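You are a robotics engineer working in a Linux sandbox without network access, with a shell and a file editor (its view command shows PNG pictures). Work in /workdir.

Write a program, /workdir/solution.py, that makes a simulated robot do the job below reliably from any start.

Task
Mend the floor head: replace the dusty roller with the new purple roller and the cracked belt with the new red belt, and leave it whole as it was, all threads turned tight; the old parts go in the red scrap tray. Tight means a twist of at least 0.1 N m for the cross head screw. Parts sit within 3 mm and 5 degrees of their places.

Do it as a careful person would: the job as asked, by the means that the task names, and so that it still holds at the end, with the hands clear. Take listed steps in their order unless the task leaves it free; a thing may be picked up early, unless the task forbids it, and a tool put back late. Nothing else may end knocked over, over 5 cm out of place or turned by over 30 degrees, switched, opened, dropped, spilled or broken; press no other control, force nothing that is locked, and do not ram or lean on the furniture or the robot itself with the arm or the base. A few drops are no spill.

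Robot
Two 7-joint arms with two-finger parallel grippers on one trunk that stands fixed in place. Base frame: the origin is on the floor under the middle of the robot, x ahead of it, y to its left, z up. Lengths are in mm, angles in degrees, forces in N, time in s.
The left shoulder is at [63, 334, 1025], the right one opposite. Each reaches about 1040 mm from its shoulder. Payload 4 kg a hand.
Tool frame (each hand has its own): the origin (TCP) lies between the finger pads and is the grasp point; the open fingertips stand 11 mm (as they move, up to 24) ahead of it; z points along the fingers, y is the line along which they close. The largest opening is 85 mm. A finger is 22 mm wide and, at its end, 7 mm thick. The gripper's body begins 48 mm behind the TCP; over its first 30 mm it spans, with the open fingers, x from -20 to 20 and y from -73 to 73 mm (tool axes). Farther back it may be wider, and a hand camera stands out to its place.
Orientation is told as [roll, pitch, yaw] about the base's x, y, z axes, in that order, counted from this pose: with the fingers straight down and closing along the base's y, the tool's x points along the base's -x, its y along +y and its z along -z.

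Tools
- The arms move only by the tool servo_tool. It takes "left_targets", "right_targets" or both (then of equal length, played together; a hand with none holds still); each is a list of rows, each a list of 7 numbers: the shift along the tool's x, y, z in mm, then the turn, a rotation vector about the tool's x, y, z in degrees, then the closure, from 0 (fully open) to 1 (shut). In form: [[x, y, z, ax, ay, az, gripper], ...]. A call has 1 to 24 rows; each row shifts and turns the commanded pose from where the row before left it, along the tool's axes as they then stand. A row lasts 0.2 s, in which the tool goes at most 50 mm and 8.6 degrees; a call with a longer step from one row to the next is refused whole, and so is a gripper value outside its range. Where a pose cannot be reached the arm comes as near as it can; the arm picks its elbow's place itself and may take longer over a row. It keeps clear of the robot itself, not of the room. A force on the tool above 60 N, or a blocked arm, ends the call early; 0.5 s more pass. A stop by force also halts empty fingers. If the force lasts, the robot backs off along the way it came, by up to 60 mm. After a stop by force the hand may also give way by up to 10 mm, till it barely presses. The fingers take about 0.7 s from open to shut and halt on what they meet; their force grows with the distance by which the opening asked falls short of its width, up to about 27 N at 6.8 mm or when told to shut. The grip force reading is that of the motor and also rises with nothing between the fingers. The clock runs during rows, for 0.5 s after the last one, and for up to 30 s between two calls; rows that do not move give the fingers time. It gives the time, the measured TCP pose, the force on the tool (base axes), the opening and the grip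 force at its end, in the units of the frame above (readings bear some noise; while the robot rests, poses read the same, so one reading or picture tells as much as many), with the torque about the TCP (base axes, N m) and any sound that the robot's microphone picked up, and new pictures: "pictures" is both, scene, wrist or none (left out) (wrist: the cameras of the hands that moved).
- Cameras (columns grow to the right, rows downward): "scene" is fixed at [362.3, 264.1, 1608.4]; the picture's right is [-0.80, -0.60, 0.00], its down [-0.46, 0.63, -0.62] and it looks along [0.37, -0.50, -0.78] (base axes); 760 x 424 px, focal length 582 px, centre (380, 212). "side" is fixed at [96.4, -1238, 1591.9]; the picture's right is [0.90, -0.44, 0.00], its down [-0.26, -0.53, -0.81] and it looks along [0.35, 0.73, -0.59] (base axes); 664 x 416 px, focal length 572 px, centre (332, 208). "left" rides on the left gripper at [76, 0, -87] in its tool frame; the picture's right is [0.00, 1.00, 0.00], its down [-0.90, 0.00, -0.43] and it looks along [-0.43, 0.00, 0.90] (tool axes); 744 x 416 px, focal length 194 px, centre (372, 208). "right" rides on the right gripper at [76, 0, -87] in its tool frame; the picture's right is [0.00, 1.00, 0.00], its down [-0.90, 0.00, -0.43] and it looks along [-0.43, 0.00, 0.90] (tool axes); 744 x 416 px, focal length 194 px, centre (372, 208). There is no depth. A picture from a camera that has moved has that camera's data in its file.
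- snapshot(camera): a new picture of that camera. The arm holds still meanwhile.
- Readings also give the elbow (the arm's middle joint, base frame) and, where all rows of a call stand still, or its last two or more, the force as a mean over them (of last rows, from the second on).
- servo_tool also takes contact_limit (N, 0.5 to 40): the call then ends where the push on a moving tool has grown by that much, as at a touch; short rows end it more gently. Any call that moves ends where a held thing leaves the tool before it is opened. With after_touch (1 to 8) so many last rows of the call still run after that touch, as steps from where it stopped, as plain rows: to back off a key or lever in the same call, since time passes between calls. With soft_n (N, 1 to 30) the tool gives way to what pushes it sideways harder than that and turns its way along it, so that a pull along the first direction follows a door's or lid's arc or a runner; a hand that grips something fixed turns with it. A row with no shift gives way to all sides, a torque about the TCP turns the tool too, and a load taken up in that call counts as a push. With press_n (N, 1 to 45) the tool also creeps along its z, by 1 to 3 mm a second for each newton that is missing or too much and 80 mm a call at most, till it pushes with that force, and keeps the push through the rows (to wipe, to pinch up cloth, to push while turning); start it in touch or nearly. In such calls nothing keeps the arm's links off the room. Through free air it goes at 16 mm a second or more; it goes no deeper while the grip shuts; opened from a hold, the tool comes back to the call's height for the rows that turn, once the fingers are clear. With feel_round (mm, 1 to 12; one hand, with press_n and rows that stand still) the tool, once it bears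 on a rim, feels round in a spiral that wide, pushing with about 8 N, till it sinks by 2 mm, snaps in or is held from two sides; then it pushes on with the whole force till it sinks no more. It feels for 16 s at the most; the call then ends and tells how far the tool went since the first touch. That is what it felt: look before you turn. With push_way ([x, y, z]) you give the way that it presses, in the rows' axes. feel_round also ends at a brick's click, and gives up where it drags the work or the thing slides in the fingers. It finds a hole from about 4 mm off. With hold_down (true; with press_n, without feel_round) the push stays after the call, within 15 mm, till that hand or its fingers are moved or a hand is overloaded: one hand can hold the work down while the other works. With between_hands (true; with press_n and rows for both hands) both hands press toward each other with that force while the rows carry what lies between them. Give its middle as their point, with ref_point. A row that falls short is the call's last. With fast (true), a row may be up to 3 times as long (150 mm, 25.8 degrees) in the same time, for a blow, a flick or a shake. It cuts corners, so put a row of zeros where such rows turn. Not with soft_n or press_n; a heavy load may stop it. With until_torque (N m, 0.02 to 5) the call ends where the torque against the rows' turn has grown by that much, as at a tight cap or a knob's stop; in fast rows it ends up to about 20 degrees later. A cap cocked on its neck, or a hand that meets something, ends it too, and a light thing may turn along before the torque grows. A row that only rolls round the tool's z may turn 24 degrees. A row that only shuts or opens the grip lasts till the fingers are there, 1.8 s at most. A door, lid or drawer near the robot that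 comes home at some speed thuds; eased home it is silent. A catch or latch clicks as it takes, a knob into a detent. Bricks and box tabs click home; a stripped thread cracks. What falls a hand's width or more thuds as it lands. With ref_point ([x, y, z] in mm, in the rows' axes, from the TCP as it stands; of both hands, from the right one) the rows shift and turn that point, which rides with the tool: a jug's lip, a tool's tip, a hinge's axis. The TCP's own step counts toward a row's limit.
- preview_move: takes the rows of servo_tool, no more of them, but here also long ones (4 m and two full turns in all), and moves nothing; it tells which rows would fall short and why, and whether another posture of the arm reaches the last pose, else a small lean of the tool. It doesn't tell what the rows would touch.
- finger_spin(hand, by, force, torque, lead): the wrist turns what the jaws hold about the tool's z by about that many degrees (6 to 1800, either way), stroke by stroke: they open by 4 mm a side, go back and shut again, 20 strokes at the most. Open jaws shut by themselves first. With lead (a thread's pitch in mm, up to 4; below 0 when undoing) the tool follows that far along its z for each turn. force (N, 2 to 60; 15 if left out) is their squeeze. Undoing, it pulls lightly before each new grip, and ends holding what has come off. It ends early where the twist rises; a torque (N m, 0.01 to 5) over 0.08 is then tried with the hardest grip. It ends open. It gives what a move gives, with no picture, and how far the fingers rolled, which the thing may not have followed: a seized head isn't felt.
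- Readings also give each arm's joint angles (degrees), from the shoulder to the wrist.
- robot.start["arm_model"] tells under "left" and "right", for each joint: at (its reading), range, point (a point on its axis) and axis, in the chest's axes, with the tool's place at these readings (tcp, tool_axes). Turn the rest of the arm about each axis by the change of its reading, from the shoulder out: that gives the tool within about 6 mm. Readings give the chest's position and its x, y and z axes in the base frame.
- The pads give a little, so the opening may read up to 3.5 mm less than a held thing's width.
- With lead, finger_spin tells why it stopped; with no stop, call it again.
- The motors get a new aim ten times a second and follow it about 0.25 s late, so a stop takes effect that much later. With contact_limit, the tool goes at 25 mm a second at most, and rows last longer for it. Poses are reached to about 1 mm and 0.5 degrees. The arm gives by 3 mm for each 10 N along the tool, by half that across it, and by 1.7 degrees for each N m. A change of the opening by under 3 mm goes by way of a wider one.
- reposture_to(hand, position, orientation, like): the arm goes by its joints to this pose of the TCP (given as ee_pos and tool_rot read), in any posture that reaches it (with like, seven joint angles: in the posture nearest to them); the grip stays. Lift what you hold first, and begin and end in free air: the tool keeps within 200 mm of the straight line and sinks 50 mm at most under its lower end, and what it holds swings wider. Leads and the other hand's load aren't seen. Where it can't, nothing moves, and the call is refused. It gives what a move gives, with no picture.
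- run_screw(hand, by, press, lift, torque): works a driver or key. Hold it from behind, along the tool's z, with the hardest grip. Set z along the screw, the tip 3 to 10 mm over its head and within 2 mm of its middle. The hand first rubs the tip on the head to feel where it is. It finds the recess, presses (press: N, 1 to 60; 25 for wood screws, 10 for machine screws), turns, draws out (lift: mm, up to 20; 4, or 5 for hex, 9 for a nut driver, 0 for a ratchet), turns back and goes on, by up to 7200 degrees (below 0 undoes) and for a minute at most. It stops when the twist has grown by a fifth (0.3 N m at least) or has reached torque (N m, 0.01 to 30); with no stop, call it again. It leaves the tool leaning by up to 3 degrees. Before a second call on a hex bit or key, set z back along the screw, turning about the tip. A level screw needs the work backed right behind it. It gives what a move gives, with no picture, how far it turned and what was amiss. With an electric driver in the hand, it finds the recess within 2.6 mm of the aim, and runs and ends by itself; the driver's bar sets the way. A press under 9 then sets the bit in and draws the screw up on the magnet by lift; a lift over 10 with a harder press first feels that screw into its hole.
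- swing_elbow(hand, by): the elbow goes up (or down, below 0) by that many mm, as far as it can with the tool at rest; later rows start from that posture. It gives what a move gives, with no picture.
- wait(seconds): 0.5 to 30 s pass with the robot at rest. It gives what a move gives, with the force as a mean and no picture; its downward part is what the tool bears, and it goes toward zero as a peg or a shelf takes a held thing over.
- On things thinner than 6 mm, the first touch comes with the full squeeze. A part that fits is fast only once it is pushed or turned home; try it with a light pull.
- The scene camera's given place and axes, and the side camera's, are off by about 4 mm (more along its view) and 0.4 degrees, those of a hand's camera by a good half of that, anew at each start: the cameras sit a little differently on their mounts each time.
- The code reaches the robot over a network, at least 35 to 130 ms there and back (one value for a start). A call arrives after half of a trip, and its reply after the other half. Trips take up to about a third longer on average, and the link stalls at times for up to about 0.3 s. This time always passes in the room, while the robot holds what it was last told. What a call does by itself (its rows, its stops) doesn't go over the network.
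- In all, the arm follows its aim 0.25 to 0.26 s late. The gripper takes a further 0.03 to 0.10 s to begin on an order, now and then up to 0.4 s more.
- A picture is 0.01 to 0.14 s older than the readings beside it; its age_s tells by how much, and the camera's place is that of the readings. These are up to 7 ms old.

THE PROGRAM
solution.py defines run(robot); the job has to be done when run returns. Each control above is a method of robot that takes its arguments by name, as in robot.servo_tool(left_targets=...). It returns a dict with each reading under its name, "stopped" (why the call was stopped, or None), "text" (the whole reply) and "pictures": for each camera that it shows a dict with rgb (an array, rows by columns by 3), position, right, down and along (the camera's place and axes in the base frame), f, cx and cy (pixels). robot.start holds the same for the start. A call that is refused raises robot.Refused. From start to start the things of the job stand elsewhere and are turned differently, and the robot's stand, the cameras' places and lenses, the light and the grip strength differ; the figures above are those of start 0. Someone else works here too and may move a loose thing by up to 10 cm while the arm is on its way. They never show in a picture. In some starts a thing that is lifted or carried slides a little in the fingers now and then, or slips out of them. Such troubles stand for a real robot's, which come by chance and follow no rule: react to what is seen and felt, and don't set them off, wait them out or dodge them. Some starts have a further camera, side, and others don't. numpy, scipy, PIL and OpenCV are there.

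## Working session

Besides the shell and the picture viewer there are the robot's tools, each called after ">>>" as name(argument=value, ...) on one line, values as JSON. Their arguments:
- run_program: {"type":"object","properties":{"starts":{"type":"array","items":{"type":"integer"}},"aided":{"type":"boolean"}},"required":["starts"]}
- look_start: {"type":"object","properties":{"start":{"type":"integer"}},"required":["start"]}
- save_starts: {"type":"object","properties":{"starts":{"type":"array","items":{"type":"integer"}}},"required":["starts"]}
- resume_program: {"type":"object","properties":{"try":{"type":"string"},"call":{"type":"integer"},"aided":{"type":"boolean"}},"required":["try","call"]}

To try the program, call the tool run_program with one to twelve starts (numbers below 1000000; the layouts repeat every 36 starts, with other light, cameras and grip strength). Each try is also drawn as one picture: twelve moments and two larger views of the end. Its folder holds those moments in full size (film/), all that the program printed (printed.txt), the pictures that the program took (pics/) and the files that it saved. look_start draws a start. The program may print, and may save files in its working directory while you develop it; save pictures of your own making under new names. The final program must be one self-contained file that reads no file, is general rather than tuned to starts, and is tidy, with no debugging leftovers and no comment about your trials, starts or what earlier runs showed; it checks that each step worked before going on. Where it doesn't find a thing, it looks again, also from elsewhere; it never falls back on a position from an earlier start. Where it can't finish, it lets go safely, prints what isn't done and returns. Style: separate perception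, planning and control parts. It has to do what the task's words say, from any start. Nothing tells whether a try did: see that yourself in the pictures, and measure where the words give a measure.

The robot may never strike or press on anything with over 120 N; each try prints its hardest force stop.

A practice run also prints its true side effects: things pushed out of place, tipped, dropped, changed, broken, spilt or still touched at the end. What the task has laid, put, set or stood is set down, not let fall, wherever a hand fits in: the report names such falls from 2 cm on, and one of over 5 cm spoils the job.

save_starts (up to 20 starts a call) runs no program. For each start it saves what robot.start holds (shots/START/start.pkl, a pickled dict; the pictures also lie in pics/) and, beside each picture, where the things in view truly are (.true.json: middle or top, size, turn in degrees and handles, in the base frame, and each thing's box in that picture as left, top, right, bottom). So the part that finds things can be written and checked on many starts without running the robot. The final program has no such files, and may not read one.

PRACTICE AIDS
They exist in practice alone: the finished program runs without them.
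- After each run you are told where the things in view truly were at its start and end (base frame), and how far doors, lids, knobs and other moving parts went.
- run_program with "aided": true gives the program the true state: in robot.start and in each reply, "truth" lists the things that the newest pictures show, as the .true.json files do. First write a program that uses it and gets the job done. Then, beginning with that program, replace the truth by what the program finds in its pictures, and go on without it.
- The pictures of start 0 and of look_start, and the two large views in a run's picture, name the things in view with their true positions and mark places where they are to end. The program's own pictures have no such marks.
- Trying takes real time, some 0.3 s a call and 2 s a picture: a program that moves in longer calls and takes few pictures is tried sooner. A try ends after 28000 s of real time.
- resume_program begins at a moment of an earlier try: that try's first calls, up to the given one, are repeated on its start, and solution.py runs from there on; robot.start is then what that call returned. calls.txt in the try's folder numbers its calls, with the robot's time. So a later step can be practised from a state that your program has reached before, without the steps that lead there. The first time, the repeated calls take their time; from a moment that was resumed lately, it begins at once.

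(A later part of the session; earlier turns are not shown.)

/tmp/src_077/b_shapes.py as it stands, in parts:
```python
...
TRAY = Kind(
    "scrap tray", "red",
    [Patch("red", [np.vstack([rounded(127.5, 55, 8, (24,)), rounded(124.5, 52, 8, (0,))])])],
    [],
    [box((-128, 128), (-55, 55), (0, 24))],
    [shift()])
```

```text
truly, at the end (base frame, mm): purple roller middle [647.0, -303.0, 760.0], turned -90.0 degrees; red belt middle [676.0, -198.0, 760.0], turned -90.0 degrees; yellow belt cover middle [685.0, -196.0, 767.0], turned -90.0 degrees; grey sole plate middle [685.0, -313.0, 786.0], turned -90.0 degrees; cross head screw middle [693.0, -238.0, 781.0], turned 32.0 degrees; dusty roller middle [657.0, -642.0, 742.0], turned -179.0 degrees; cracked belt middle [659.0, -596.0, 737.0], turned -90.0 degrees; scrap top [658.0, -619.0, 724.0], turned -90.0 degrees; blue mailer right front ear middle [476.0, 411.0, 721.0], turned to -0.0 degrees (shut 90.0, open 0.0); blue mailer right outer wall middle [560.0, 400.0, 721.0], turned to -0.0 degrees (shut 90.0, open 0.0); blue mailer right wall top middle [560.0, 365.0, 721.0], turned to 0.0 degrees (shut 90.0, open 0.0); blue mailer front wall middle [475.0, 530.0, 721.0], turned to 0.0 degrees (shut 90.0, open 0.0); blue mailer right inner wall middle [560.0, 331.0, 721.0], turned to 0.0 degrees (shut 90.0, open 0.0); electric cross screwdriver middle [830.0, -508.0, 879.0], turned -90.0 degrees; blue mailer middle [560.0, 530.0, 721.0], turned -90.0 degrees; red scrap tray middle [658.0, -619.0, 732.0], turned -90.0 degrees
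truly, parts that move: blue mailer right front ear turns from 90 (shut) to 0 (open) degrees: -0 at the start, -0 to -0 on the way, -0 at the end; blue mailer right outer wall turns from 90 (shut) to 0 (open) degrees: -0 at the start, -0 to -0 on the way, -0 at the end; blue mailer right wall top turns from 90 (shut) to 0 (open) degrees: 0 at the start, 0 to 0 on the way, 0 at the end; blue mailer front wall turns from 90 (shut) to 0 (open) degrees: 0 at the start, 0 to 0 on the way, 0 at the end; blue mailer right inner wall turns from 90 (shut) to 0 (open) degrees: 0 at the start, 0 to 0 on the way, 0 at the end; blue mailer right back ear turns from 90 (shut) to 0 (open) degrees: 0 at the start, 0 to 0 on the way, 0 at the end; blue mailer back wall turns from 90 (shut) to 0 (open) degrees: -0 at the start, -0 to -0 on the way, -0 at the end; blue mailer left front ear turns from 90 (shut) to 0 (open) degrees: -0 at the start, -0 to -0 on the way, -0 at the end
ok 0

start 86: the program ran to its end; ended at 1048 s after 541 calls; force stops 0; side effects: none; picture: runs/077_start86/film.png
truly, at the start (base frame, mm): purple roller middle [552.0, -248.0, 743.0], turned -90.0 degrees; red belt middle [627.0, -402.0, 733.0], turned -84.0 degrees; yellow belt cover middle [685.0, -146.0, 767.0], turned -90.0 degrees; grey sole plate middle [685.0, -263.0, 786.0], turned -90.0 degrees; dusty roller middle [647.0, -253.0, 760.0], turned -90.0 degrees; scrap top [658.0, -570.0, 724.0], turned -90.0 degrees; yellow bristle strip middle [610.0, -725.0, 785.0], turned -90.0 degrees; green bristle strip middle [660.0, -725.0, 785.0], turned -90.0 degrees; red scrap tray middle [658.0, -570.0, 732.0], turned -90.0 degrees; address label middle [713.0, 250.0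, 795.0], turned -90.0 degrees; green bristle strip middle [710.0, -725.0, 785.0], turned -90.0 degrees; electric cross screwdriver middle [829.0, -460.0, 879.0], turned -90.0 degrees; yellow bristle strip middle [760.0, -725.0, 785.0], turned -90.0 degrees; way bar (green end pushed in: it drives in; red: o middle [834.0, -460.0, 828.0], slid to -5.0 (shut -5.0, open 5.0); label feeder middle [761.0, 250.0, 757.0], turned -90.0 degrees; electric cross screwdriver shaft middle [828.0, -460.0, 775.0], turned to 0.0 degrees (shut 0.0, open 360.0)
truly, at the end (base frame, mm): purple roller middle [647.0, -253.0, 760.0], turned -90.0 degrees; red belt middle [676.0, -149.0, 760.0], turned -90.0 degrees; yellow belt cover middle [686.0, -146.0, 767.0], turned -90.0 degrees; grey sole plate middle [685.0, -263.0, 786.0], turned -90.0 degrees; cross head screw middle [693.0, -188.0, 781.0], turned -152.0 degrees; cross head screw middle [741.0, -340.0, 781.0], turned -15.0 degrees; dusty roller middle [660.0, -592.0, 743.0], turned -180.0 degrees; cracked belt middle [659.0, -543.0, 737.0], turned -90.0 degrees; scrap top [659.0, -569.0, 724.0], turned -90.0 degrees; blue mailer right front ear middle [476.0, 461.0, 721.0], turned to -0.0 degrees (shut 90.0, open 0.0); blue mailer right wall top middle [560.0, 415.0, 721.0], turned to 0.0 degrees (shut 90.0, open 0.0); blue mailer right inner wall middle [560.0, 381.0, 721.0], turned to 0.0 degrees (shut 90.0, open 0.0); blue mailer right outer wall middle [560.0, 450.0, 721.0], turned to -0.0 degrees (shut 90.0, open 0.0); electric cross screwdriver middle [830.0, -460.0, 879.0], turned -90.0 degrees; red scrap tray middle [659.0, -569.0, 732.0], turned -90.0 degrees; yellow bristle strip middle [610.0, -725.0, 785.0],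 turned -90.0 degrees
truly, parts that move: way bar (green end pushed in: it drives in; red: o slides from -5 (shut) to 5 (open) mm: -5 at the start, -5 to 5 on the way, 5 at the end; electric cross screwdriver shaft turns from 0 (shut) to 360 (open) degrees: 0 at the start, 0 to 11339.5 on the way, 3096.5 at the end; blue mailer right front ear turns from 90 (shut) to 0 (open) degrees: -0 at the start, -0 to -0 on the way, -0 at the end; blue mailer right wall top turns from 90 (shut) to 0 (open) degrees: 0 at the start, 0 to 0 on the way, 0 at the end; blue mailer right inner wall turns from 90 (shut) to 0 (open) degrees: 0 at the start, 0 to 0 on the way, 0 at the end; blue mailer right outer wall turns from 90 (shut) to 0 (open) degrees: -0 at the start, -0 to -0 on the way, -0 at the end; blue mailer front wall turns from 90 (shut) to 0 (open) degrees: 0 at the start, 0 to 0 on the way, 0 at the end; blue mailer right back ear turns from 90 (shut) to 0 (open) degrees: 0 at the start, 0 to 0 on the way, 0 at the end
ok 1

start 93: the program ran to its end; ended at 901 s after 461 calls; force stops 0; side effects: none; picture: runs/077_start93/film.png
truly, at the start (base frame, mm): purple roller middle [552.0, -248.0, 743.0], turned -90.0 degrees; red belt middle [617.0, -486.0, 733.0], turned 106.0 degrees; yellow belt cover middle [685.0, -146.0, 767.0], turned -90.0 degrees; grey sole plate middle [685.0, -263.0, 786.0], turned -90.0 degrees; dusty roller middle [647.0, -253.0, 760.0], turned -90.0 degrees; scrap top [658.0, -570.0, 724.0], turned -90.0 degrees; red scrap tray middle [658.0, -570.0, 732.0], turned -90.0 degrees; electric cross screwdriver middle [829.0, -460.0, 879.0], turned -90.0 degrees; address label middle [713.0, 250.0, 795.0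], turned -90.0 degrees; way bar (green end pushed in: it drives in; red: o middle [834.0, -460.0, 828.0], slid to -5.0 (shut -5.0, open 5.0); yellow bristle strip middle [610.0, -725.0, 785.0], turned -90.0 degrees; green bristle strip middle [660.0, -725.0, 785.0], turned -90.0 degrees; label feeder middle [761.0, 250.0, 757.0], turned -90.0 degrees
truly, at the end (base frame, mm): purple roller middle [647.0, -253.0, 760.0], turned -90.0 degrees; red belt middle [677.0, -149.0, 760.0], turned -90.0 degrees; yellow belt cover middle [685.0, -146.0, 767.0], turned -90.0 degrees; grey sole plate middle [685.0, -263.0, 786.0], turned -90.0 degrees; cross head screw middle [693.0, -188.0, 781.0], turned 66.0 degrees; dusty roller middle [661.0, -592.0, 742.0], turned 0.0 degrees; cracked belt middle [659.0, -544.0, 737.0], turned -90.0 degrees; scrap top [659.0, -571.0, 724.0], turned -90.0 degrees; blue mailer right front ear middle [477.0, 461.0, 721.0], turned to -0.0 degrees (shut 90.0, open 0.0); blue mailer right wall top middle [560.0, 415.0, 721.0], turned to 0.0 degrees (shut 90.0, open 0.0); blue mailer right inner wall middle [560.0, 381.0, 721.0], turned to 0.0 degrees (shut 90.0, open 0.0); blue mailer right outer wall middle [560.0, 450.0, 721.0], turned to -0.0 degrees (shut 90.0, open 0.0); electric cross screwdriver middle [830.0, -460.0, 879.0], turned -90.0 degrees; red scrap tray middle [659.0, -571.0, 732.0], turned -90.0 degrees; yellow bristle strip middle [610.0, -725.0, 785.0], turned -90.0 degrees; blue mailer front wall middle [475.0, 580.0, 721.0], turned to 0.0 degrees (shut 90.0, open 0.0)
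truly, parts that move: way bar (green end pushed in: it drives in; red: o slides from -5 (shut) to 5 (open) mm: -5 at the start, -5 to 5 on the way, 5 at the end; blue mailer right front ear turns from 90 (shut) to 0 (open) degrees: -0 at the start, -0 to -0 on the way, -0 at the end; blue mailer right wall top turns from 90 (shut) to 0 (open) degrees: 0 at the start, 0 to 0 on the way, 0 at the end; blue mailer right inner wall turns from 90 (shut) to 0 (open) degrees: 0 at the start, 0 to 0 on the way, 0 at the end; blue mailer right outer wall turns from 90 (shut) to 0 (open) degrees: -0 at the start, -0 to -0 on the way, -0 at the end; blue mailer front wall turns from 90 (shut) to 0 (open) degrees: 0 at the start, 0 to 0 on the way, 0 at the end; blue mailer right back ear turns from 90 (shut) to 0 (open) degrees: 0 at the start, 0 to 0 on the way, 0 at the end; electric cross screwdriver shaft turns from 0 (shut) to 360 (open) degrees: 0 at the start, 0 to 11814.4 on the way, 4797.5 at the end
ok 0

start 94: the program ran to its end; ended at 788 s after 427 calls; force stops 0; side effects: none; picture: runs/077_start94/film.png
truly, at the start (base frame, mm): purple roller middle [552.0, -248.0, 743.0], turned -90.0 degrees; red belt middle [567.0, -397.0, 733.0], turned -68.0 degrees; yellow belt cover middle [685.0, -146.0, 767.0], turned -90.0 degrees; grey sole plate middle [685.0, -263.0, 786.0], turned -90.0 degrees; cross head screw middle [693.0, -188.0, 781.0], turned -90.0 degrees; cross head screw middle [741.0, -205.0, 781.0], turned -90.0 degrees; dusty roller middle [647.0, -253.0, 760.0], turned -90.0 degrees; scrap top [658.0, -570.0, 724.0], turned -90.0 degrees; red scrap tray middle [658.0, -570.0, 732.0], turned -90.0 degrees; electric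 cross screwdriver middle [829.0, -460.0, 879.0], turned -90.0 degrees; yellow bristle strip middle [610.0, -725.0, 785.0], turned -90.0 degrees; way bar (green end pushed in: it drives in; red: o middle [834.0, -460.0, 828.0], slid to -5.0 (shut -5.0, open 5.0)
truly, at the end (base frame, mm): purple roller middle [647.0, -254.0, 760.0], turned -90.0 degrees; red belt middle [676.0, -149.0, 760.0], turned -89.0 degrees; yellow belt cover middle [685.0, -146.0, 767.0], turned -90.0 degrees; grey sole plate middle [685.0, -263.0, 786.0], turned -90.0 degrees; cross head screw middle [693.0, -188.0, 781.0], turned -121.0 degrees; cross head screw middle [741.0, -205.0, 781.0], turned -104.0 degrees; dusty roller middle [661.0, -591.0, 743.0], turned 0.0 degrees; cracked belt middle [660.0, -548.0, 737.0], turned -89.0 degrees; scrap top [658.0, -574.0, 724.0], turned -90.0 degrees; blue mailer right front ear middle [477.0, 461.0, 721.0], turned to -0.0 degrees (shut 90.0, open 0.0); blue mailer right wall top middle [560.0, 415.0, 721.0], turned to 0.0 degrees (shut 90.0, open 0.0); blue mailer right inner wall middle [560.0, 381.0, 721.0], turned to 0.0 degrees (shut 90.0, open 0.0); blue mailer right outer wall middle [560.0, 450.0, 721.0], turned to -0.0 degrees (shut 90.0, open 0.0); electric cross screwdriver middle [825.0, -461.0, 879.0], turned -91.0 degrees; red scrap tray middle [658.0, -574.0, 732.0], turned -90.0 degrees; yellow bristle strip middle [610.0, -725.0, 785.0], turned -90.0 degrees
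truly, parts that move: way bar (green end pushed in: it drives in; red: o slides from -5 (shut) to 5 (open) mm: -5 at the start, -5 to 5 on the way, 5 at the end; blue mailer right front ear turns from 90 (shut) to 0 (open) degrees: -0 at the start, -0 to -0 on the way, -0 at the end; blue mailer right wall top turns from 90 (shut) to 0 (open) degrees: 0 at the start, 0 to 0 on the way, 0 at the end; blue mailer right inner wall turns from 90 (shut) to 0 (open) degrees: 0 at the start, 0 to 0 on the way, 0 at the end; blue mailer right outer wall turns from 90 (shut) to 0 (open) degrees: -0 at the start, -0 to -0 on the way, -0 at the end; blue mailer front wall turns from 90 (shut) to 0 (open) degrees: 0 at the start, 0 to 0 on the way, 0 at the end; blue mailer right back ear turns from 90 (shut) to 0 (open) degrees: 0 at the start, 0 to 0 on the way, 0 at the end; electric cross screwdriver shaft turns from 0 (shut) to 360 (open) degrees: 0 at the start, 0 to 11271.9 on the way, 4122.5 at the end
ok 0

start 168: the program ran to its end; ended at 999 s after 507 calls; force stops 0; side effects: none; picture: runs/077_start168/film.png
truly, at the start (base frame, mm): purple roller middle [552.0, -248.0, 743.0], turned -90.0 degrees; red belt middle [754.0, -431.0, 733.0], turned -10.0 degrees; yellow belt cover middle [685.0, -146.0, 767.0], turned -90.0 degrees; grey sole plate middle [685.0, -263.0, 786.0], turned -90.0 degrees; cross head screw middle [693.0, -188.0, 781.0], turned -90.0 degrees; cross head screw middle [741.0, -205.0, 781.0], turned -90.0 degrees; dusty roller middle [647.0, -253.0, 760.0], turned -90.0 degrees; scrap top [658.0, -570.0, 724.0], turned -90.0 degrees; electric cross screwdriver middle [829.0, -460.0, 879.0], turned -90.0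 degrees; address label middle [713.0, 250.0, 795.0], turned -90.0 degrees; red scrap tray middle [658.0, -570.0, 732.0], turned -90.0 degrees; way bar (green end pushed in: it drives in; red: o middle [834.0, -460.0, 828.0], slid to -5.0 (shut -5.0, open 5.0); yellow bristle strip middle [610.0, -725.0, 785.0], turned -90.0 degrees; green bristle strip middle [660.0, -725.0, 785.0], turned -90.0 degrees; label feeder middle [761.0, 250.0, 757.0], turned -90.0 degrees; blue mailer right inner wall middle [560.0, 381.0, 721.0], turned to 0.0 degrees (shut 90.0, open 0.0)
truly, at the end (base frame, mm): purple roller middle [647.0, -254.0, 760.0], turned -90.0 degrees; red belt middle [676.0, -148.0, 760.0], turned -91.0 degrees; yellow belt cover middle [685.0, -146.0, 767.0], turned -90.0 degrees; grey sole plate middle [685.0, -263.0, 786.0], turned -90.0 degrees; cross head screw middle [693.0, -188.0, 781.0], turned 133.0 degrees; cross head screw middle [741.0, -205.0, 781.0], turned 118.0 degrees; dusty roller middle [660.0, -584.0, 742.0], turned -179.0 degrees; cracked belt middle [659.0, -544.0, 737.0], turned -90.0 degrees; scrap top [658.0, -569.0, 724.0], turned -90.0 degrees; blue mailer right front ear middle [477.0, 461.0, 721.0], turned to -0.0 degrees (shut 90.0, open 0.0); blue mailer right wall top middle [560.0, 415.0, 721.0], turned to 0.0 degrees (shut 90.0, open 0.0); blue mailer right inner wall middle [560.0, 381.0, 721.0], turned to 0.0 degrees (shut 90.0, open 0.0); blue mailer right outer wall middle [560.0, 450.0, 721.0], turned to -0.0 degrees (shut 90.0, open 0.0); electric cross screwdriver middle [829.0, -461.0, 879.0], turned -90.0 degrees; red scrap tray middle [658.0, -569.0, 732.0], turned -90.0 degrees; blue mailer front wall middle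 [475.0, 580.0, 721.0], turned to 0.0 degrees (shut 90.0, open 0.0)
truly, parts that move: way bar (green end pushed in: it drives in; red: o slides from -5 (shut) to 5 (open) mm: -5 at the start, -5 to 5 on the way, 5 at the end; blue mailer right inner wall turns from 90 (shut) to 0 (open) degrees: 0 at the start, 0 to 0 on the way, 0 at the end; blue mailer right front ear turns from 90 (shut) to 0 (open) degrees: -0 at the start, -0 to -0 on the way, -0 at the end; blue mailer right wall top turns from 90 (shut) to 0 (open) degrees: 0 at the start, 0 to 0 on the way, 0 at the end; blue mailer right outer wall turns from 90 (shut) to 0 (open) degrees: -0 at the start, -0 to -0 on the way, -0 at the end; blue mailer front wall turns from 90 (shut) to 0 (open) degrees: 0 at the start, 0 to 0 on the way, 0 at the end; electric cross screwdriver shaft turns from 0 (shut) to 360 (open) degrees: 0 at the start, 0 to 11340.6 on the way, 4031.2 at the end; blue mailer right back ear turns from 90 (shut) to 0 (open) degrees: 0 at the start, 0 to 0 on the way, 0 at the end
ok 2

start 98: the program ran to its end; ended at 822 s after 438 calls; force stops 0; side effects: none; picture: runs/077_start98/film.png
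truly, at the start (base frame, mm): purple roller middle [552.0, -248.0, 743.0], turned -90.0 degrees; red belt middle [584.0, -435.0, 741.0], turned -90.0 degrees; yellow belt cover middle [685.0, -146.0, 767.0], turned -90.0 degrees; grey sole plate middle [685.0, -263.0, 786.0], turned -90.0 degrees; dusty roller middle [647.0, -253.0, 760.0], turned -90.0 degrees; scrap top [658.0, -570.0, 724.0], turned -90.0 degrees; yellow bristle strip middle [610.0, -725.0, 785.0], turned -90.0 degrees; green bristle strip middle [660.0, -725.0, 785.0], turned -90.0 degrees; red scrap tray middle [658.0, -570.0, 732.0], turned -90.0 degrees; green bristle strip middle [710.0, -725.0, 785.0], turned -90.0 degrees; yellow bristle strip middle [760.0, -725.0, 785.0], turned -90.0 degrees; electric cross screwdriver middle [829.0, -460.0, 879.0], turned -90.0 degrees; way bar (green end pushed in: it drives in; red: o middle [834.0, -460.0, 828.0], slid to -5.0 (shut -5.0, open 5.0); address label middle [713.0, 250.0, 795.0], turned -90.0 degrees
truly, at the end (base frame, mm): purple roller middle [647.0, -253.0, 760.0], turned -90.0 degrees; red belt middle [677.0, -149.0, 760.0], turned -90.0 degrees; yellow belt cover middle [685.0, -146.0, 767.0], turned -90.0 degrees; grey sole plate middle [685.0, -263.0, 786.0], turned -90.0 degrees; cross head screw middle [693.0, -188.0, 781.0], turned -77.0 degrees; dusty roller middle [660.0, -586.0, 742.0], turned -179.0 degrees; cracked belt middle [660.0, -545.0, 737.0], turned -90.0 degrees; scrap top [659.0, -570.0, 724.0], turned -90.0 degrees; blue mailer right front ear middle [476.0, 461.0, 721.0], turned to -0.0 degrees (shut 90.0, open 0.0); blue mailer right wall top middle [560.0, 415.0, 721.0], turned to 0.0 degrees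 (shut 90.0, open 0.0); blue mailer right inner wall middle [560.0, 381.0, 721.0], turned to 0.0 degrees (shut 90.0, open 0.0); blue mailer right outer wall middle [560.0, 450.0, 721.0], turned to -0.0 degrees (shut 90.0, open 0.0); electric cross screwdriver middle [830.0, -457.0, 879.0], turned -89.0 degrees; red scrap tray middle [659.0, -570.0, 732.0], turned -90.0 degrees; yellow bristle strip middle [610.0, -725.0, 785.0], turned -90.0 degrees; blue mailer front wall middle [475.0, 580.0, 721.0], turned to 0.0 degrees (shut 90.0, open 0.0)
truly, parts that move: way bar (green end pushed in: it drives in; red: o slides from -5 (shut) to 5 (open) mm: -5 at the start, -5 to 5 on the way, 5 at the end; blue mailer right front ear turns from 90 (shut) to 0 (open) degrees: -0 at the start, -0 to -0 on the way, -0 at the end; blue mailer right wall top turns from 90 (shut) to 0 (open) degrees: 0 at the start, 0 to 0 on the way, 0 at the end; blue mailer right inner wall turns from 90 (shut) to 0 (open) degrees: 0 at the start, 0 to 0 on the way, 0 at the end; blue mailer right outer wall turns from 90 (shut) to 0 (open) degrees: -0 at the start, -0 to -0 on the way, -0 at the end; blue mailer front wall turns from 90 (shut) to 0 (open) degrees: 0 at the start, 0 to 0 on the way, 0 at the end; electric cross screwdriver shaft turns from 0 (shut) to 360 (open) degrees: 0 at the start, 0 to 11872.8 on the way, 4788.2 at the end
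ok 1

start 99: the program ran to its end; ended at 1354 s after 641 calls; force stops 0; side effects: none; picture: runs/077_start99/film.png
truly, at the start (base frame, mm): purple roller middle [552.0, -248.0, 743.0], turned -90.0 degrees; red belt middle [771.0, -438.0, 733.0], turned -157.0 degrees; yellow belt cover middle [685.0, -146.0, 767.0], turned -90.0 degrees; grey sole plate middle [685.0, -263.0, 786.0], turned -90.0 degrees; cross head screw middle [693.0, -188.0, 781.0], turned -90.0 degrees; cross head screw middle [741.0, -205.0, 781.0], turned -90.0 degrees; dusty roller middle [647.0, -253.0, 760.0], turned -90.0 degrees; scrap top [658.0, -570.0, 724.0], turned -90.0 degrees; electric cross screwdriver middle [829.0, -460.0, 879.0], turned -90.0 degrees; red scrap tray middle [658.0, -570.0, 732.0], turned -90.0 degrees; way bar (green end pushed in: it drives in; red: o middle [834.0, -460.0, 828.0], slid to -5.0 (shut -5.0, open 5.0); electric cross screwdriver shaft middle [828.0, -460.0, 775.0], turned to 0.0 degrees (shut 0.0, open 360.0); yellow bristle strip middle [610.0, -725.0, 785.0], turned -90.0 degrees; green bristle strip middle [660.0, -725.0, 785.0], turned -90.0 degrees; green bristle strip middle [710.0, -725.0, 785.0], turned -90.0 degrees; yellow bristle strip middle [760.0, -725.0, 785.0], turned -90.0 degrees
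truly, at the end (base frame, mm): purple roller middle [647.0, -253.0, 760.0], turned -90.0 degrees; red belt middle [676.0, -148.0, 760.0], turned 90.0 degrees; yellow belt cover middle [685.0, -146.0, 767.0], turned -90.0 degrees; grey sole plate middle [685.0, -264.0, 786.0], turned -90.0 degrees; cross head screw middle [693.0, -188.0, 781.0], turned -43.0 degrees; cross head screw middle [741.0, -205.0, 781.0], turned -115.0 degrees; dusty roller middle [660.0, -584.0, 742.0], turned 0.0 degrees; cracked belt middle [660.0, -544.0, 737.0], turned -90.0 degrees; scrap top [658.0, -571.0, 724.0], turned -90.0 degrees; blue mailer right front ear middle [477.0, 461.0, 721.0], turned to -0.0 degrees (shut 90.0, open 0.0); blue mailer right inner wall middle [560.0, 381.0, 721.0], turned to 0.0 degrees (shut 90.0, open 0.0); blue mailer right wall top middle [560.0, 415.0, 721.0], turned to 0.0 degrees (shut 90.0, open 0.0); blue mailer right outer wall middle [560.0, 450.0, 721.0], turned to -0.0 degrees (shut 90.0, open 0.0); electric cross screwdriver middle [830.0, -461.0, 879.0], turned -89.0 degrees; red scrap tray middle [658.0, -571.0, 732.0], turned -90.0 degrees; yellow bristle strip middle [610.0, -725.0, 785.0], turned -90.0 degrees
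truly, parts that move: way bar (green end pushed in: it drives in; red: o slides from -5 (shut) to 5 (open) mm: -5 at the start, -5 to 5 on the way, 5 at the end; electric cross screwdriver shaft turns from 0 (shut) to 360 (open) degrees: 0 at the start, 0 to 10626.1 on the way, 3603.1 at the end; blue mailer right front ear turns from 90 (shut) to 0 (open) degrees: -0 at the start, -0 to -0 on the way, -0 at the end; blue mailer right wall top turns from 90 (shut) to 0 (open) degrees: 0 at the start, 0 to 0 on the way, 0 at the end; blue mailer right inner wall turns from 90 (shut) to 0 (open) degrees: 0 at the start, 0 to 0 on the way, 0 at the end; blue mailer right outer wall turns from 90 (shut) to 0 (open) degrees: -0 at the start, -0 to -0 on the way, -0 at the end; blue mailer front wall turns from 90 (shut) to 0 (open) degrees: 0 at the start, 0 to 0 on the way, 0 at the end; blue mailer right back ear turns from 90 (shut) to 0 (open) degrees: 0 at the start, 0 to 0 on the way, 0 at the end
ok 6

start 100: the program ran to its end; ended at 825 s after 426 calls; force stops 0; side effects: none; picture: runs/077_start100/film.png
truly, at the start (base frame, mm): purple roller middle [552.0, -298.0, 743.0], turned -90.0 degrees; red belt middle [584.0, -485.0, 741.0], turned -90.0 degrees; yellow belt cover middle [685.0, -196.0, 767.0], turned -90.0 degrees; grey sole plate middle [685.0, -313.0, 786.0], turned -90.0 degrees; dusty roller middle [647.0, -303.0, 760.0], turned -90.0 degrees; scrap top [658.0, -620.0, 724.0], turned -90.0 degrees; electric cross screwdriver middle [829.0, -510.0, 879.0], turned -90.0 degrees; red scrap tray middle [658.0, -620.0, 732.0], turned -90.0 degrees; yellow bristle strip middle [610.0, -775.0, 785.0], turned -90.0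 degrees
truly, at the end (base frame, mm): purple roller middle [647.0, -303.0, 760.0], turned -90.0 degrees; red belt middle [676.0, -198.0, 760.0], turned -89.0 degrees; yellow belt cover middle [685.0, -196.0, 767.0], turned -90.0 degrees; grey sole plate middle [685.0, -313.0, 786.0], turned -90.0 degrees; cross head screw middle [693.0, -238.0, 781.0], turned -52.0 degrees; dusty roller middle [659.0, -637.0, 743.0], turned -179.0 degrees; cracked belt middle [660.0, -595.0, 737.0], turned -89.0 degrees; scrap top [658.0, -620.0, 724.0], turned -90.0 degrees; blue mailer right front ear middle [476.0, 411.0, 721.0], turned to -0.0 degrees (shut 90.0, open 0.0); blue mailer right outer wall middle [560.0, 400.0, 721.0], turned to -0.0 degrees (shut 90.0, open 0.0); blue mailer right wall top middle [560.0, 365.0, 721.0], turned to 0.0 degrees (shut 90.0, open 0.0); blue mailer front wall middle [475.0, 530.0, 721.0], turned to 0.0 degrees (shut 90.0, open 0.0); blue mailer right inner wall middle [560.0, 331.0, 721.0], turned to 0.0 degrees (shut 90.0, open 0.0); electric cross screwdriver middle [827.0, -508.0, 879.0], turned -90.0 degrees; blue mailer middle [560.0, 530.0, 721.0], turned -90.0 degrees; red scrap tray middle [658.0, -620.0, 732.0], turned -90.0 degrees
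truly, parts that move: blue mailer right front ear turns from 90 (shut) to 0 (open) degrees: -0 at the start, -0 to -0 on the way, -0 at the end; blue mailer right outer wall turns from 90 (shut) to 0 (open) degrees: -0 at the start, -0 to -0 on the way, -0 at the end; blue mailer right wall top turns from 90 (shut) to 0 (open) degrees: 0 at the start, 0 to 0 on the way, 0 at the end; blue mailer front wall turns from 90 (shut) to 0 (open) degrees: 0 at the start, 0 to 0 on the way, 0 at the end; blue mailer right inner wall turns from 90 (shut) to 0 (open) degrees: 0 at the start, 0 to 0 on the way, 0 at the end; blue mailer right back ear turns from 90 (shut) to 0 (open) degrees: 0 at the start, 0 to 0 on the way, 0 at the end; blue mailer back wall turns from 90 (shut) to 0 (open) degrees: -0 at the start, -0 to -0 on the way, -0 at the end; blue mailer left front ear turns from 90 (shut) to 0 (open) degrees: -0 at the start, -0 to -0 on the way, -0 at the end
ok 0

start 101: the program ran to its end; ended at 816 s after 427 calls; force stops 0; side effects: none; picture: runs/077_start101/film.png
truly, at the start (base frame, mm): purple roller middle [552.0, -248.0, 743.0], turned -90.0 degrees; red belt middle [584.0, -435.0, 741.0], turned -90.0 degrees; yellow belt cover middle [685.0, -146.0, 767.0], turned -90.0 degrees; grey sole plate middle [685.0, -263.0, 786.0], turned -90.0 degrees; cross head screw middle [693.0, -188.0, 781.0], turned -90.0 degrees; cross head screw middle [693.0, -354.0, 781.0], turned -90.0 degrees; cross head screw middle [741.0, -205.0, 781.0], turned -90.0 degrees; dusty roller middle [647.0, -253.0, 760.0], turned -90.0 degrees; scrap top [658.0, -570.0, 724.0], turned -90.0 degrees; yellow bristle strip middle [610.0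, -725.0, 785.0], turned -90.0 degrees; green bristle strip middle [660.0, -725.0, 785.0], turned -90.0 degrees; red scrap tray middle [658.0, -570.0, 732.0], turned -90.0 degrees; green bristle strip middle [710.0, -725.0, 785.0], turned -90.0 degrees; electric cross screwdriver middle [829.0, -460.0, 879.0], turned -90.0 degrees; yellow bristle strip middle [760.0, -725.0, 785.0], turned -90.0 degrees; way bar (green end pushed in: it drives in; red: o middle [834.0, -460.0, 828.0], slid to -5.0 (shut -5.0, open 5.0)
truly, at the end (base frame, mm): purple roller middle [647.0, -253.0, 760.0], turned -90.0 degrees; red belt middle [676.0, -148.0, 760.0], turned -89.0 degrees; yellow belt cover middle [685.0, -146.0, 767.0], turned -90.0 degrees; grey sole plate middle [686.0, -263.0, 786.0], turned -90.0 degrees; cross head screw middle [693.0, -188.0, 781.0], turned 80.0 degrees; cross head screw middle [741.0, -205.0, 781.0], turned 143.0 degrees; dusty roller middle [661.0, -582.0, 742.0], turned -180.0 degrees; cracked belt middle [660.0, -541.0, 737.0], turned -89.0 degrees; scrap top [659.0, -569.0, 724.0], turned -90.0 degrees; blue mailer right front ear middle [476.0, 461.0, 721.0], turned to -0.0 degrees (shut 90.0, open 0.0); blue mailer right inner wall middle [560.0, 381.0, 721.0], turned to 0.0 degrees (shut 90.0, open 0.0); blue mailer right wall top middle [560.0, 415.0, 721.0], turned to 0.0 degrees (shut 90.0, open 0.0); blue mailer right outer wall middle [560.0, 450.0, 721.0], turned to -0.0 degrees (shut 90.0, open 0.0); electric cross screwdriver middle [830.0, -460.0, 879.0], turned -90.0 degrees; red scrap tray middle [659.0, -569.0, 732.0], turned -90.0 degrees; yellow bristle strip middle [610.0, -725.0, 785.0], turned -90.0 degrees
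truly, parts that move: way bar (green end pushed in: it drives in; red: o slides from -5 (shut) to 5 (open) mm: -5 at the start, -5 to 5 on the way, 5 at the end; blue mailer right front ear turns from 90 (shut) to 0 (open) degrees: -0 at the start, -0 to -0 on the way, -0 at the end; blue mailer right wall top turns from 90 (shut) to 0 (open) degrees: 0 at the start, 0 to 0 on the way, 0 at the end; blue mailer right inner wall turns from 90 (shut) to 0 (open) degrees: 0 at the start, 0 to 0 on the way, 0 at the end; blue mailer right outer wall turns from 90 (shut) to 0 (open) degrees: -0 at the start, -0 to -0 on the way, -0 at the end; electric cross screwdriver shaft turns from 0 (shut) to 360 (open) degrees: 0 at the start, 0 to 11834.5 on the way, 4737.9 at the end; blue mailer front wall turns from 90 (shut) to 0 (open) degrees: 0 at the start, 0 to 0 on the way, 0 at the end
ok 0
```

```bash
cd /workdir; cat > sb.sh <<'EOF'
grep -H "SETBACK\|TRAY MOVED\|CRASH" runs/$1_*/log.txt | sed "s/runs.$1_start//; s/.log.txt//; s/SETBACK //" | cut -c1-110 | awk -F: '{if($1!=p){printf "\n%s: ",$1;p=$1}; printf "%s | ",$2}'; echo
EOF
chmod +x sb.sh; ./sb.sh 077
```

```text
168: something is in the way of the new belt | something is in the way of the new belt | 
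76: the sole plate slipped out of the fingers | 
86: the belt cover slipped out of the fingers | 
98: the belt cover did not go down into its place | 
99: the new belt slipped out of the fingers | something is in the way of the new belt | the fingers missed the new belt | the belt cover slipped out of the fingers | the fingers missed the new belt | the new belt does not sit right in the fingers | 
```

>>> run_program(starts=[102,103,104,105,106,107,115,116,118,123,160,163])

```text
start 102: the program ran to its end; ended at 824 s after 428 calls; force stops 0; side effects: none; picture: runs/078_start102/film.png
truly, at the start (base frame, mm): purple roller middle [552.0, -298.0, 743.0], turned -90.0 degrees; red belt middle [584.0, -485.0, 741.0], turned -90.0 degrees; yellow belt cover middle [685.0, -196.0, 767.0], turned -90.0 degrees; grey sole plate middle [685.0, -313.0, 786.0], turned -90.0 degrees; cross head screw middle [693.0, -238.0, 781.0], turned -90.0 degrees; cross head screw middle [693.0, -404.0, 781.0], turned -90.0 degrees; cross head screw middle [741.0, -255.0, 781.0], turned -90.0 degrees; dusty roller middle [647.0, -303.0, 760.0], turned -90.0 degrees; scrap top [658.0, -620.0, 724.0], turned -90.0 degrees; yellow bristle strip middle [610.0, -775.0, 785.0], turned -90.0 degrees; red scrap tray middle [658.0, -620.0, 732.0], turned -90.0 degrees; electric cross screwdriver middle [829.0, -510.0, 879.0], turned -90.0 degrees; green bristle strip middle [660.0, -775.0, 785.0], turned -90.0 degrees; green bristle strip middle [710.0, -775.0, 785.0], turned -90.0 degrees; yellow bristle strip middle [760.0, -775.0, 785.0], turned -90.0 degrees
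truly, at the end (base frame, mm): purple roller middle [647.0, -304.0, 760.0], turned -90.0 degrees; red belt middle [676.0, -199.0, 760.0], turned -89.0 degrees; yellow belt cover middle [685.0, -196.0, 767.0], turned -90.0 degrees; grey sole plate middle [685.0, -314.0, 786.0], turned -90.0 degrees; cross head screw middle [693.0, -238.0, 781.0], turned 177.0 degrees; cross head screw middle [693.0, -404.0, 781.0], turned 24.0 degrees; cross head screw middle [741.0, -255.0, 781.0], turned -157.0 degrees; dusty roller middle [660.0, -632.0, 742.0], turned 0.0 degrees; cracked belt middle [659.0, -591.0, 737.0], turned -90.0 degrees; scrap top [658.0, -619.0, 724.0], turned -90.0 degrees; blue mailer right front ear middle [477.0, 411.0, 721.0], turned to -0.0 degrees (shut 90.0, open 0.0); blue mailer right outer wall middle [560.0, 400.0, 721.0], turned to -0.0 degrees (shut 90.0, open 0.0); blue mailer right wall top middle [560.0, 365.0, 721.0], turned to 0.0 degrees (shut 90.0, open 0.0); blue mailer front wall middle [475.0, 530.0, 721.0], turned to 0.0 degrees (shut 90.0, open 0.0); blue mailer right inner wall middle [560.0, 331.0, 721.0], turned to 0.0 degrees (shut 90.0, open 0.0); electric cross screwdriver middle [830.0, -510.0, 879.0], turned -90.0 degrees
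truly, parts that move: blue mailer right front ear turns from 90 (shut) to 0 (open) degrees: -0 at the start, -0 to -0 on the way, -0 at the end; blue mailer right outer wall turns from 90 (shut) to 0 (open) degrees: -0 at the start, -0 to -0 on the way, -0 at the end; blue mailer right wall top turns from 90 (shut) to 0 (open) degrees: 0 at the start, 0 to 0 on the way, 0 at the end; blue mailer front wall turns from 90 (shut) to 0 (open) degrees: 0 at the start, 0 to 0 on the way, 0 at the end; blue mailer right inner wall turns from 90 (shut) to 0 (open) degrees: 0 at the start, 0 to 0 on the way, 0 at the end; way bar (green end pushed in: it drives in; red: o slides from -5 (shut) to 5 (open) mm: -5 at the start, -5 to 5 on the way, 5 at the end; electric cross screwdriver shaft turns from 0 (shut) to 360 (open) degrees: 0 at the start, 0 to 12315.7 on the way, 5268.2 at the end; blue mailer right back ear turns from 90 (shut) to 0 (open) degrees: 0 at the start, 0 to 0 on the way, 0 at the end
ok 0

start 103: the program ran to its end; ended at 823 s after 432 calls; force stops 0; side effects: none; picture: runs/078_start103/film.png
truly, at the start (base frame, mm): purple roller middle [552.0, -248.0, 743.0], turned -90.0 degrees; red belt middle [584.0, -435.0, 741.0], turned -90.0 degrees; yellow belt cover middle [685.0, -146.0, 767.0], turned -90.0 degrees; grey sole plate middle [685.0, -263.0, 786.0], turned -90.0 degrees; cross head screw middle [693.0, -188.0, 781.0], turned -90.0 degrees; cross head screw middle [741.0, -205.0, 781.0], turned -90.0 degrees; dusty roller middle [647.0, -253.0, 760.0], turned -90.0 degrees; scrap top [658.0, -570.0, 724.0], turned -90.0 degrees; electric cross screwdriver middle [829.0, -460.0, 879.0], turned -90.0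 degrees; red scrap tray middle [658.0, -570.0, 732.0], turned -90.0 degrees
truly, at the end (base frame, mm): purple roller middle [647.0, -254.0, 760.0], turned -90.0 degrees; red belt middle [676.0, -149.0, 760.0], turned -90.0 degrees; yellow belt cover middle [685.0, -146.0, 767.0], turned -90.0 degrees; grey sole plate middle [685.0, -263.0, 786.0], turned -90.0 degrees; cross head screw middle [693.0, -188.0, 781.0], turned 79.0 degrees; cross head screw middle [741.0, -205.0, 781.0], turned 145.0 degrees; dusty roller middle [657.0, -584.0, 742.0], turned -1.0 degrees; cracked belt middle [656.0, -542.0, 737.0], turned -90.0 degrees; scrap top [658.0, -571.0, 724.0], turned -90.0 degrees; blue mailer right front ear middle [477.0, 461.0, 721.0], turned to -0.0 degrees (shut 90.0, open 0.0); blue mailer right wall top middle [560.0, 415.0, 721.0], turned to 0.0 degrees (shut 90.0, open 0.0); blue mailer right inner wall middle [560.0, 381.0, 721.0], turned to 0.0 degrees (shut 90.0, open 0.0); blue mailer right outer wall middle [560.0, 450.0, 721.0], turned to -0.0 degrees (shut 90.0, open 0.0); electric cross screwdriver middle [831.0, -460.0, 879.0], turned -90.0 degrees; red scrap tray middle [658.0, -571.0, 732.0], turned -90.0 degrees; yellow bristle strip middle [610.0, -725.0, 785.0], turned -90.0 degrees
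truly, parts that move: blue mailer right front ear turns from 90 (shut) to 0 (open) degrees: -0 at the start, -0 to -0 on the way, -0 at the end; blue mailer right wall top turns from 90 (shut) to 0 (open) degrees: 0 at the start, 0 to 0 on the way, 0 at the end; blue mailer right inner wall turns from 90 (shut) to 0 (open) degrees: 0 at the start, 0 to 0 on the way, 0 at the end; blue mailer right outer wall turns from 90 (shut) to 0 (open) degrees: -0 at the start, -0 to -0 on the way, -0 at the end; blue mailer front wall turns from 90 (shut) to 0 (open) degrees: 0 at the start, 0 to 0 on the way, 0 at the end; blue mailer right back ear turns from 90 (shut) to 0 (open) degrees: 0 at the start, 0 to 0 on the way, 0 at the end; way bar (green end pushed in: it drives in; red: o slides from -5 (shut) to 5 (open) mm: -5 at the start, -5 to 5 on the way, 5 at the end; electric cross screwdriver shaft turns from 0 (shut) to 360 (open) degrees: 0 at the start, 0 to 11466.3 on the way, 4345.9 at the end
ok 0

start 104: the program ran to its end; ended at 1026 s after 525 calls; force stops 0; side effects: none; picture: runs/078_start104/film.png
truly, at the start (base frame, mm): purple roller middle [552.0, -248.0, 743.0], turned -90.0 degrees; red belt middle [584.0, -435.0, 741.0], turned -90.0 degrees; yellow belt cover middle [685.0, -146.0, 767.0], turned -90.0 degrees; grey sole plate middle [685.0, -263.0, 786.0], turned -90.0 degrees; cross head screw middle [693.0, -188.0, 781.0], turned -90.0 degrees; cross head screw middle [741.0, -205.0, 781.0], turned -90.0 degrees; dusty roller middle [647.0, -253.0, 760.0], turned -90.0 degrees; scrap top [658.0, -570.0, 724.0], turned -90.0 degrees; electric cross screwdriver middle [829.0, -460.0, 879.0], turned -90.0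 degrees; red scrap tray middle [658.0, -570.0, 732.0], turned -90.0 degrees; yellow bristle strip middle [610.0, -725.0, 785.0], turned -90.0 degrees; electric cross screwdriver shaft middle [828.0, -460.0, 775.0], turned to 0.0 degrees (shut 0.0, open 360.0); green bristle strip middle [660.0, -725.0, 785.0], turned -90.0 degrees; green bristle strip middle [710.0, -725.0, 785.0], turned -90.0 degrees; yellow bristle strip middle [760.0, -725.0, 785.0], turned -90.0 degrees
truly, at the end (base frame, mm): purple roller middle [647.0, -254.0, 760.0], turned -90.0 degrees; red belt middle [676.0, -149.0, 760.0], turned -90.0 degrees; yellow belt cover middle [685.0, -146.0, 767.0], turned -90.0 degrees; grey sole plate middle [685.0, -264.0, 786.0], turned -90.0 degrees; cross head screw middle [693.0, -188.0, 781.0], turned 174.0 degrees; cross head screw middle [741.0, -205.0, 781.0], turned 46.0 degrees; dusty roller middle [657.0, -590.0, 742.0], turned -179.0 degrees; cracked belt middle [658.0, -544.0, 737.0], turned -89.0 degrees; scrap top [658.0, -569.0, 724.0], turned -90.0 degrees; blue mailer right front ear middle [477.0, 461.0, 721.0], turned to -0.0 degrees (shut 90.0, open 0.0); blue mailer right wall top middle [560.0, 415.0, 721.0], turned to 0.0 degrees (shut 90.0, open 0.0); blue mailer right inner wall middle [560.0, 381.0, 721.0], turned to 0.0 degrees (shut 90.0, open 0.0); blue mailer right outer wall middle [560.0, 450.0, 721.0], turned to -0.0 degrees (shut 90.0, open 0.0); electric cross screwdriver middle [829.0, -459.0, 879.0], turned -90.0 degrees; red scrap tray middle [658.0, -569.0, 732.0], turned -90.0 degrees; yellow bristle strip middle [610.0, -725.0, 785.0], turned -90.0 degrees
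truly, parts that move: electric cross screwdriver shaft turns from 0 (shut) to 360 (open) degrees: 0 at the start, 0 to 10428.3 on the way, 3364.6 at the end; blue mailer right front ear turns from 90 (shut) to 0 (open) degrees: -0 at the start, -0 to -0 on the way, -0 at the end; blue mailer right wall top turns from 90 (shut) to 0 (open) degrees: 0 at the start, 0 to 0 on the way, 0 at the end; blue mailer right inner wall turns from 90 (shut) to 0 (open) degrees: 0 at the start, 0 to 0 on the way, 0 at the end; blue mailer right outer wall turns from 90 (shut) to 0 (open) degrees: -0 at the start, -0 to -0 on the way, -0 at the end; blue mailer front wall turns from 90 (shut) to 0 (open) degrees: 0 at the start, 0 to 0 on the way, 0 at the end; way bar (green end pushed in: it drives in; red: o slides from -5 (shut) to 5 (open) mm: -5 at the start, -5 to 5 on the way, 5 at the end
ok 2

start 105: the program ran to its end; ended at 951 s after 476 calls; force stops 0; side effects: none; picture: runs/078_start105/film.png
truly, at the start (base frame, mm): purple roller middle [552.0, -248.0, 743.0], turned -90.0 degrees; red belt middle [527.0, -449.0, 733.0], turned 8.0 degrees; yellow belt cover middle [685.0, -146.0, 767.0], turned -90.0 degrees; grey sole plate middle [685.0, -263.0, 786.0], turned -90.0 degrees; cross head screw middle [693.0, -188.0, 781.0], turned -90.0 degrees; dusty roller middle [647.0, -253.0, 760.0], turned -90.0 degrees; scrap top [658.0, -570.0, 724.0], turned -90.0 degrees; red scrap tray middle [658.0, -570.0, 732.0], turned -90.0 degrees; yellow bristle strip middle [610.0, -725.0, 785.0], turned -90.0 degrees; electric cross screwdriver middle [829.0, -460.0, 879.0], turned -90.0 degrees; green bristle strip middle [660.0, -725.0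, 785.0], turned -90.0 degrees; way bar (green end pushed in: it drives in; red: o middle [834.0, -460.0, 828.0], slid to -5.0 (shut -5.0, open 5.0); green bristle strip middle [710.0, -725.0, 785.0], turned -90.0 degrees; electric cross screwdriver shaft middle [828.0, -460.0, 775.0], turned to 0.0 degrees (shut 0.0, open 360.0); yellow bristle strip middle [760.0, -725.0, 785.0], turned -90.0 degrees; leaflet middle [881.0, -121.0, 868.0], turned -83.0 degrees
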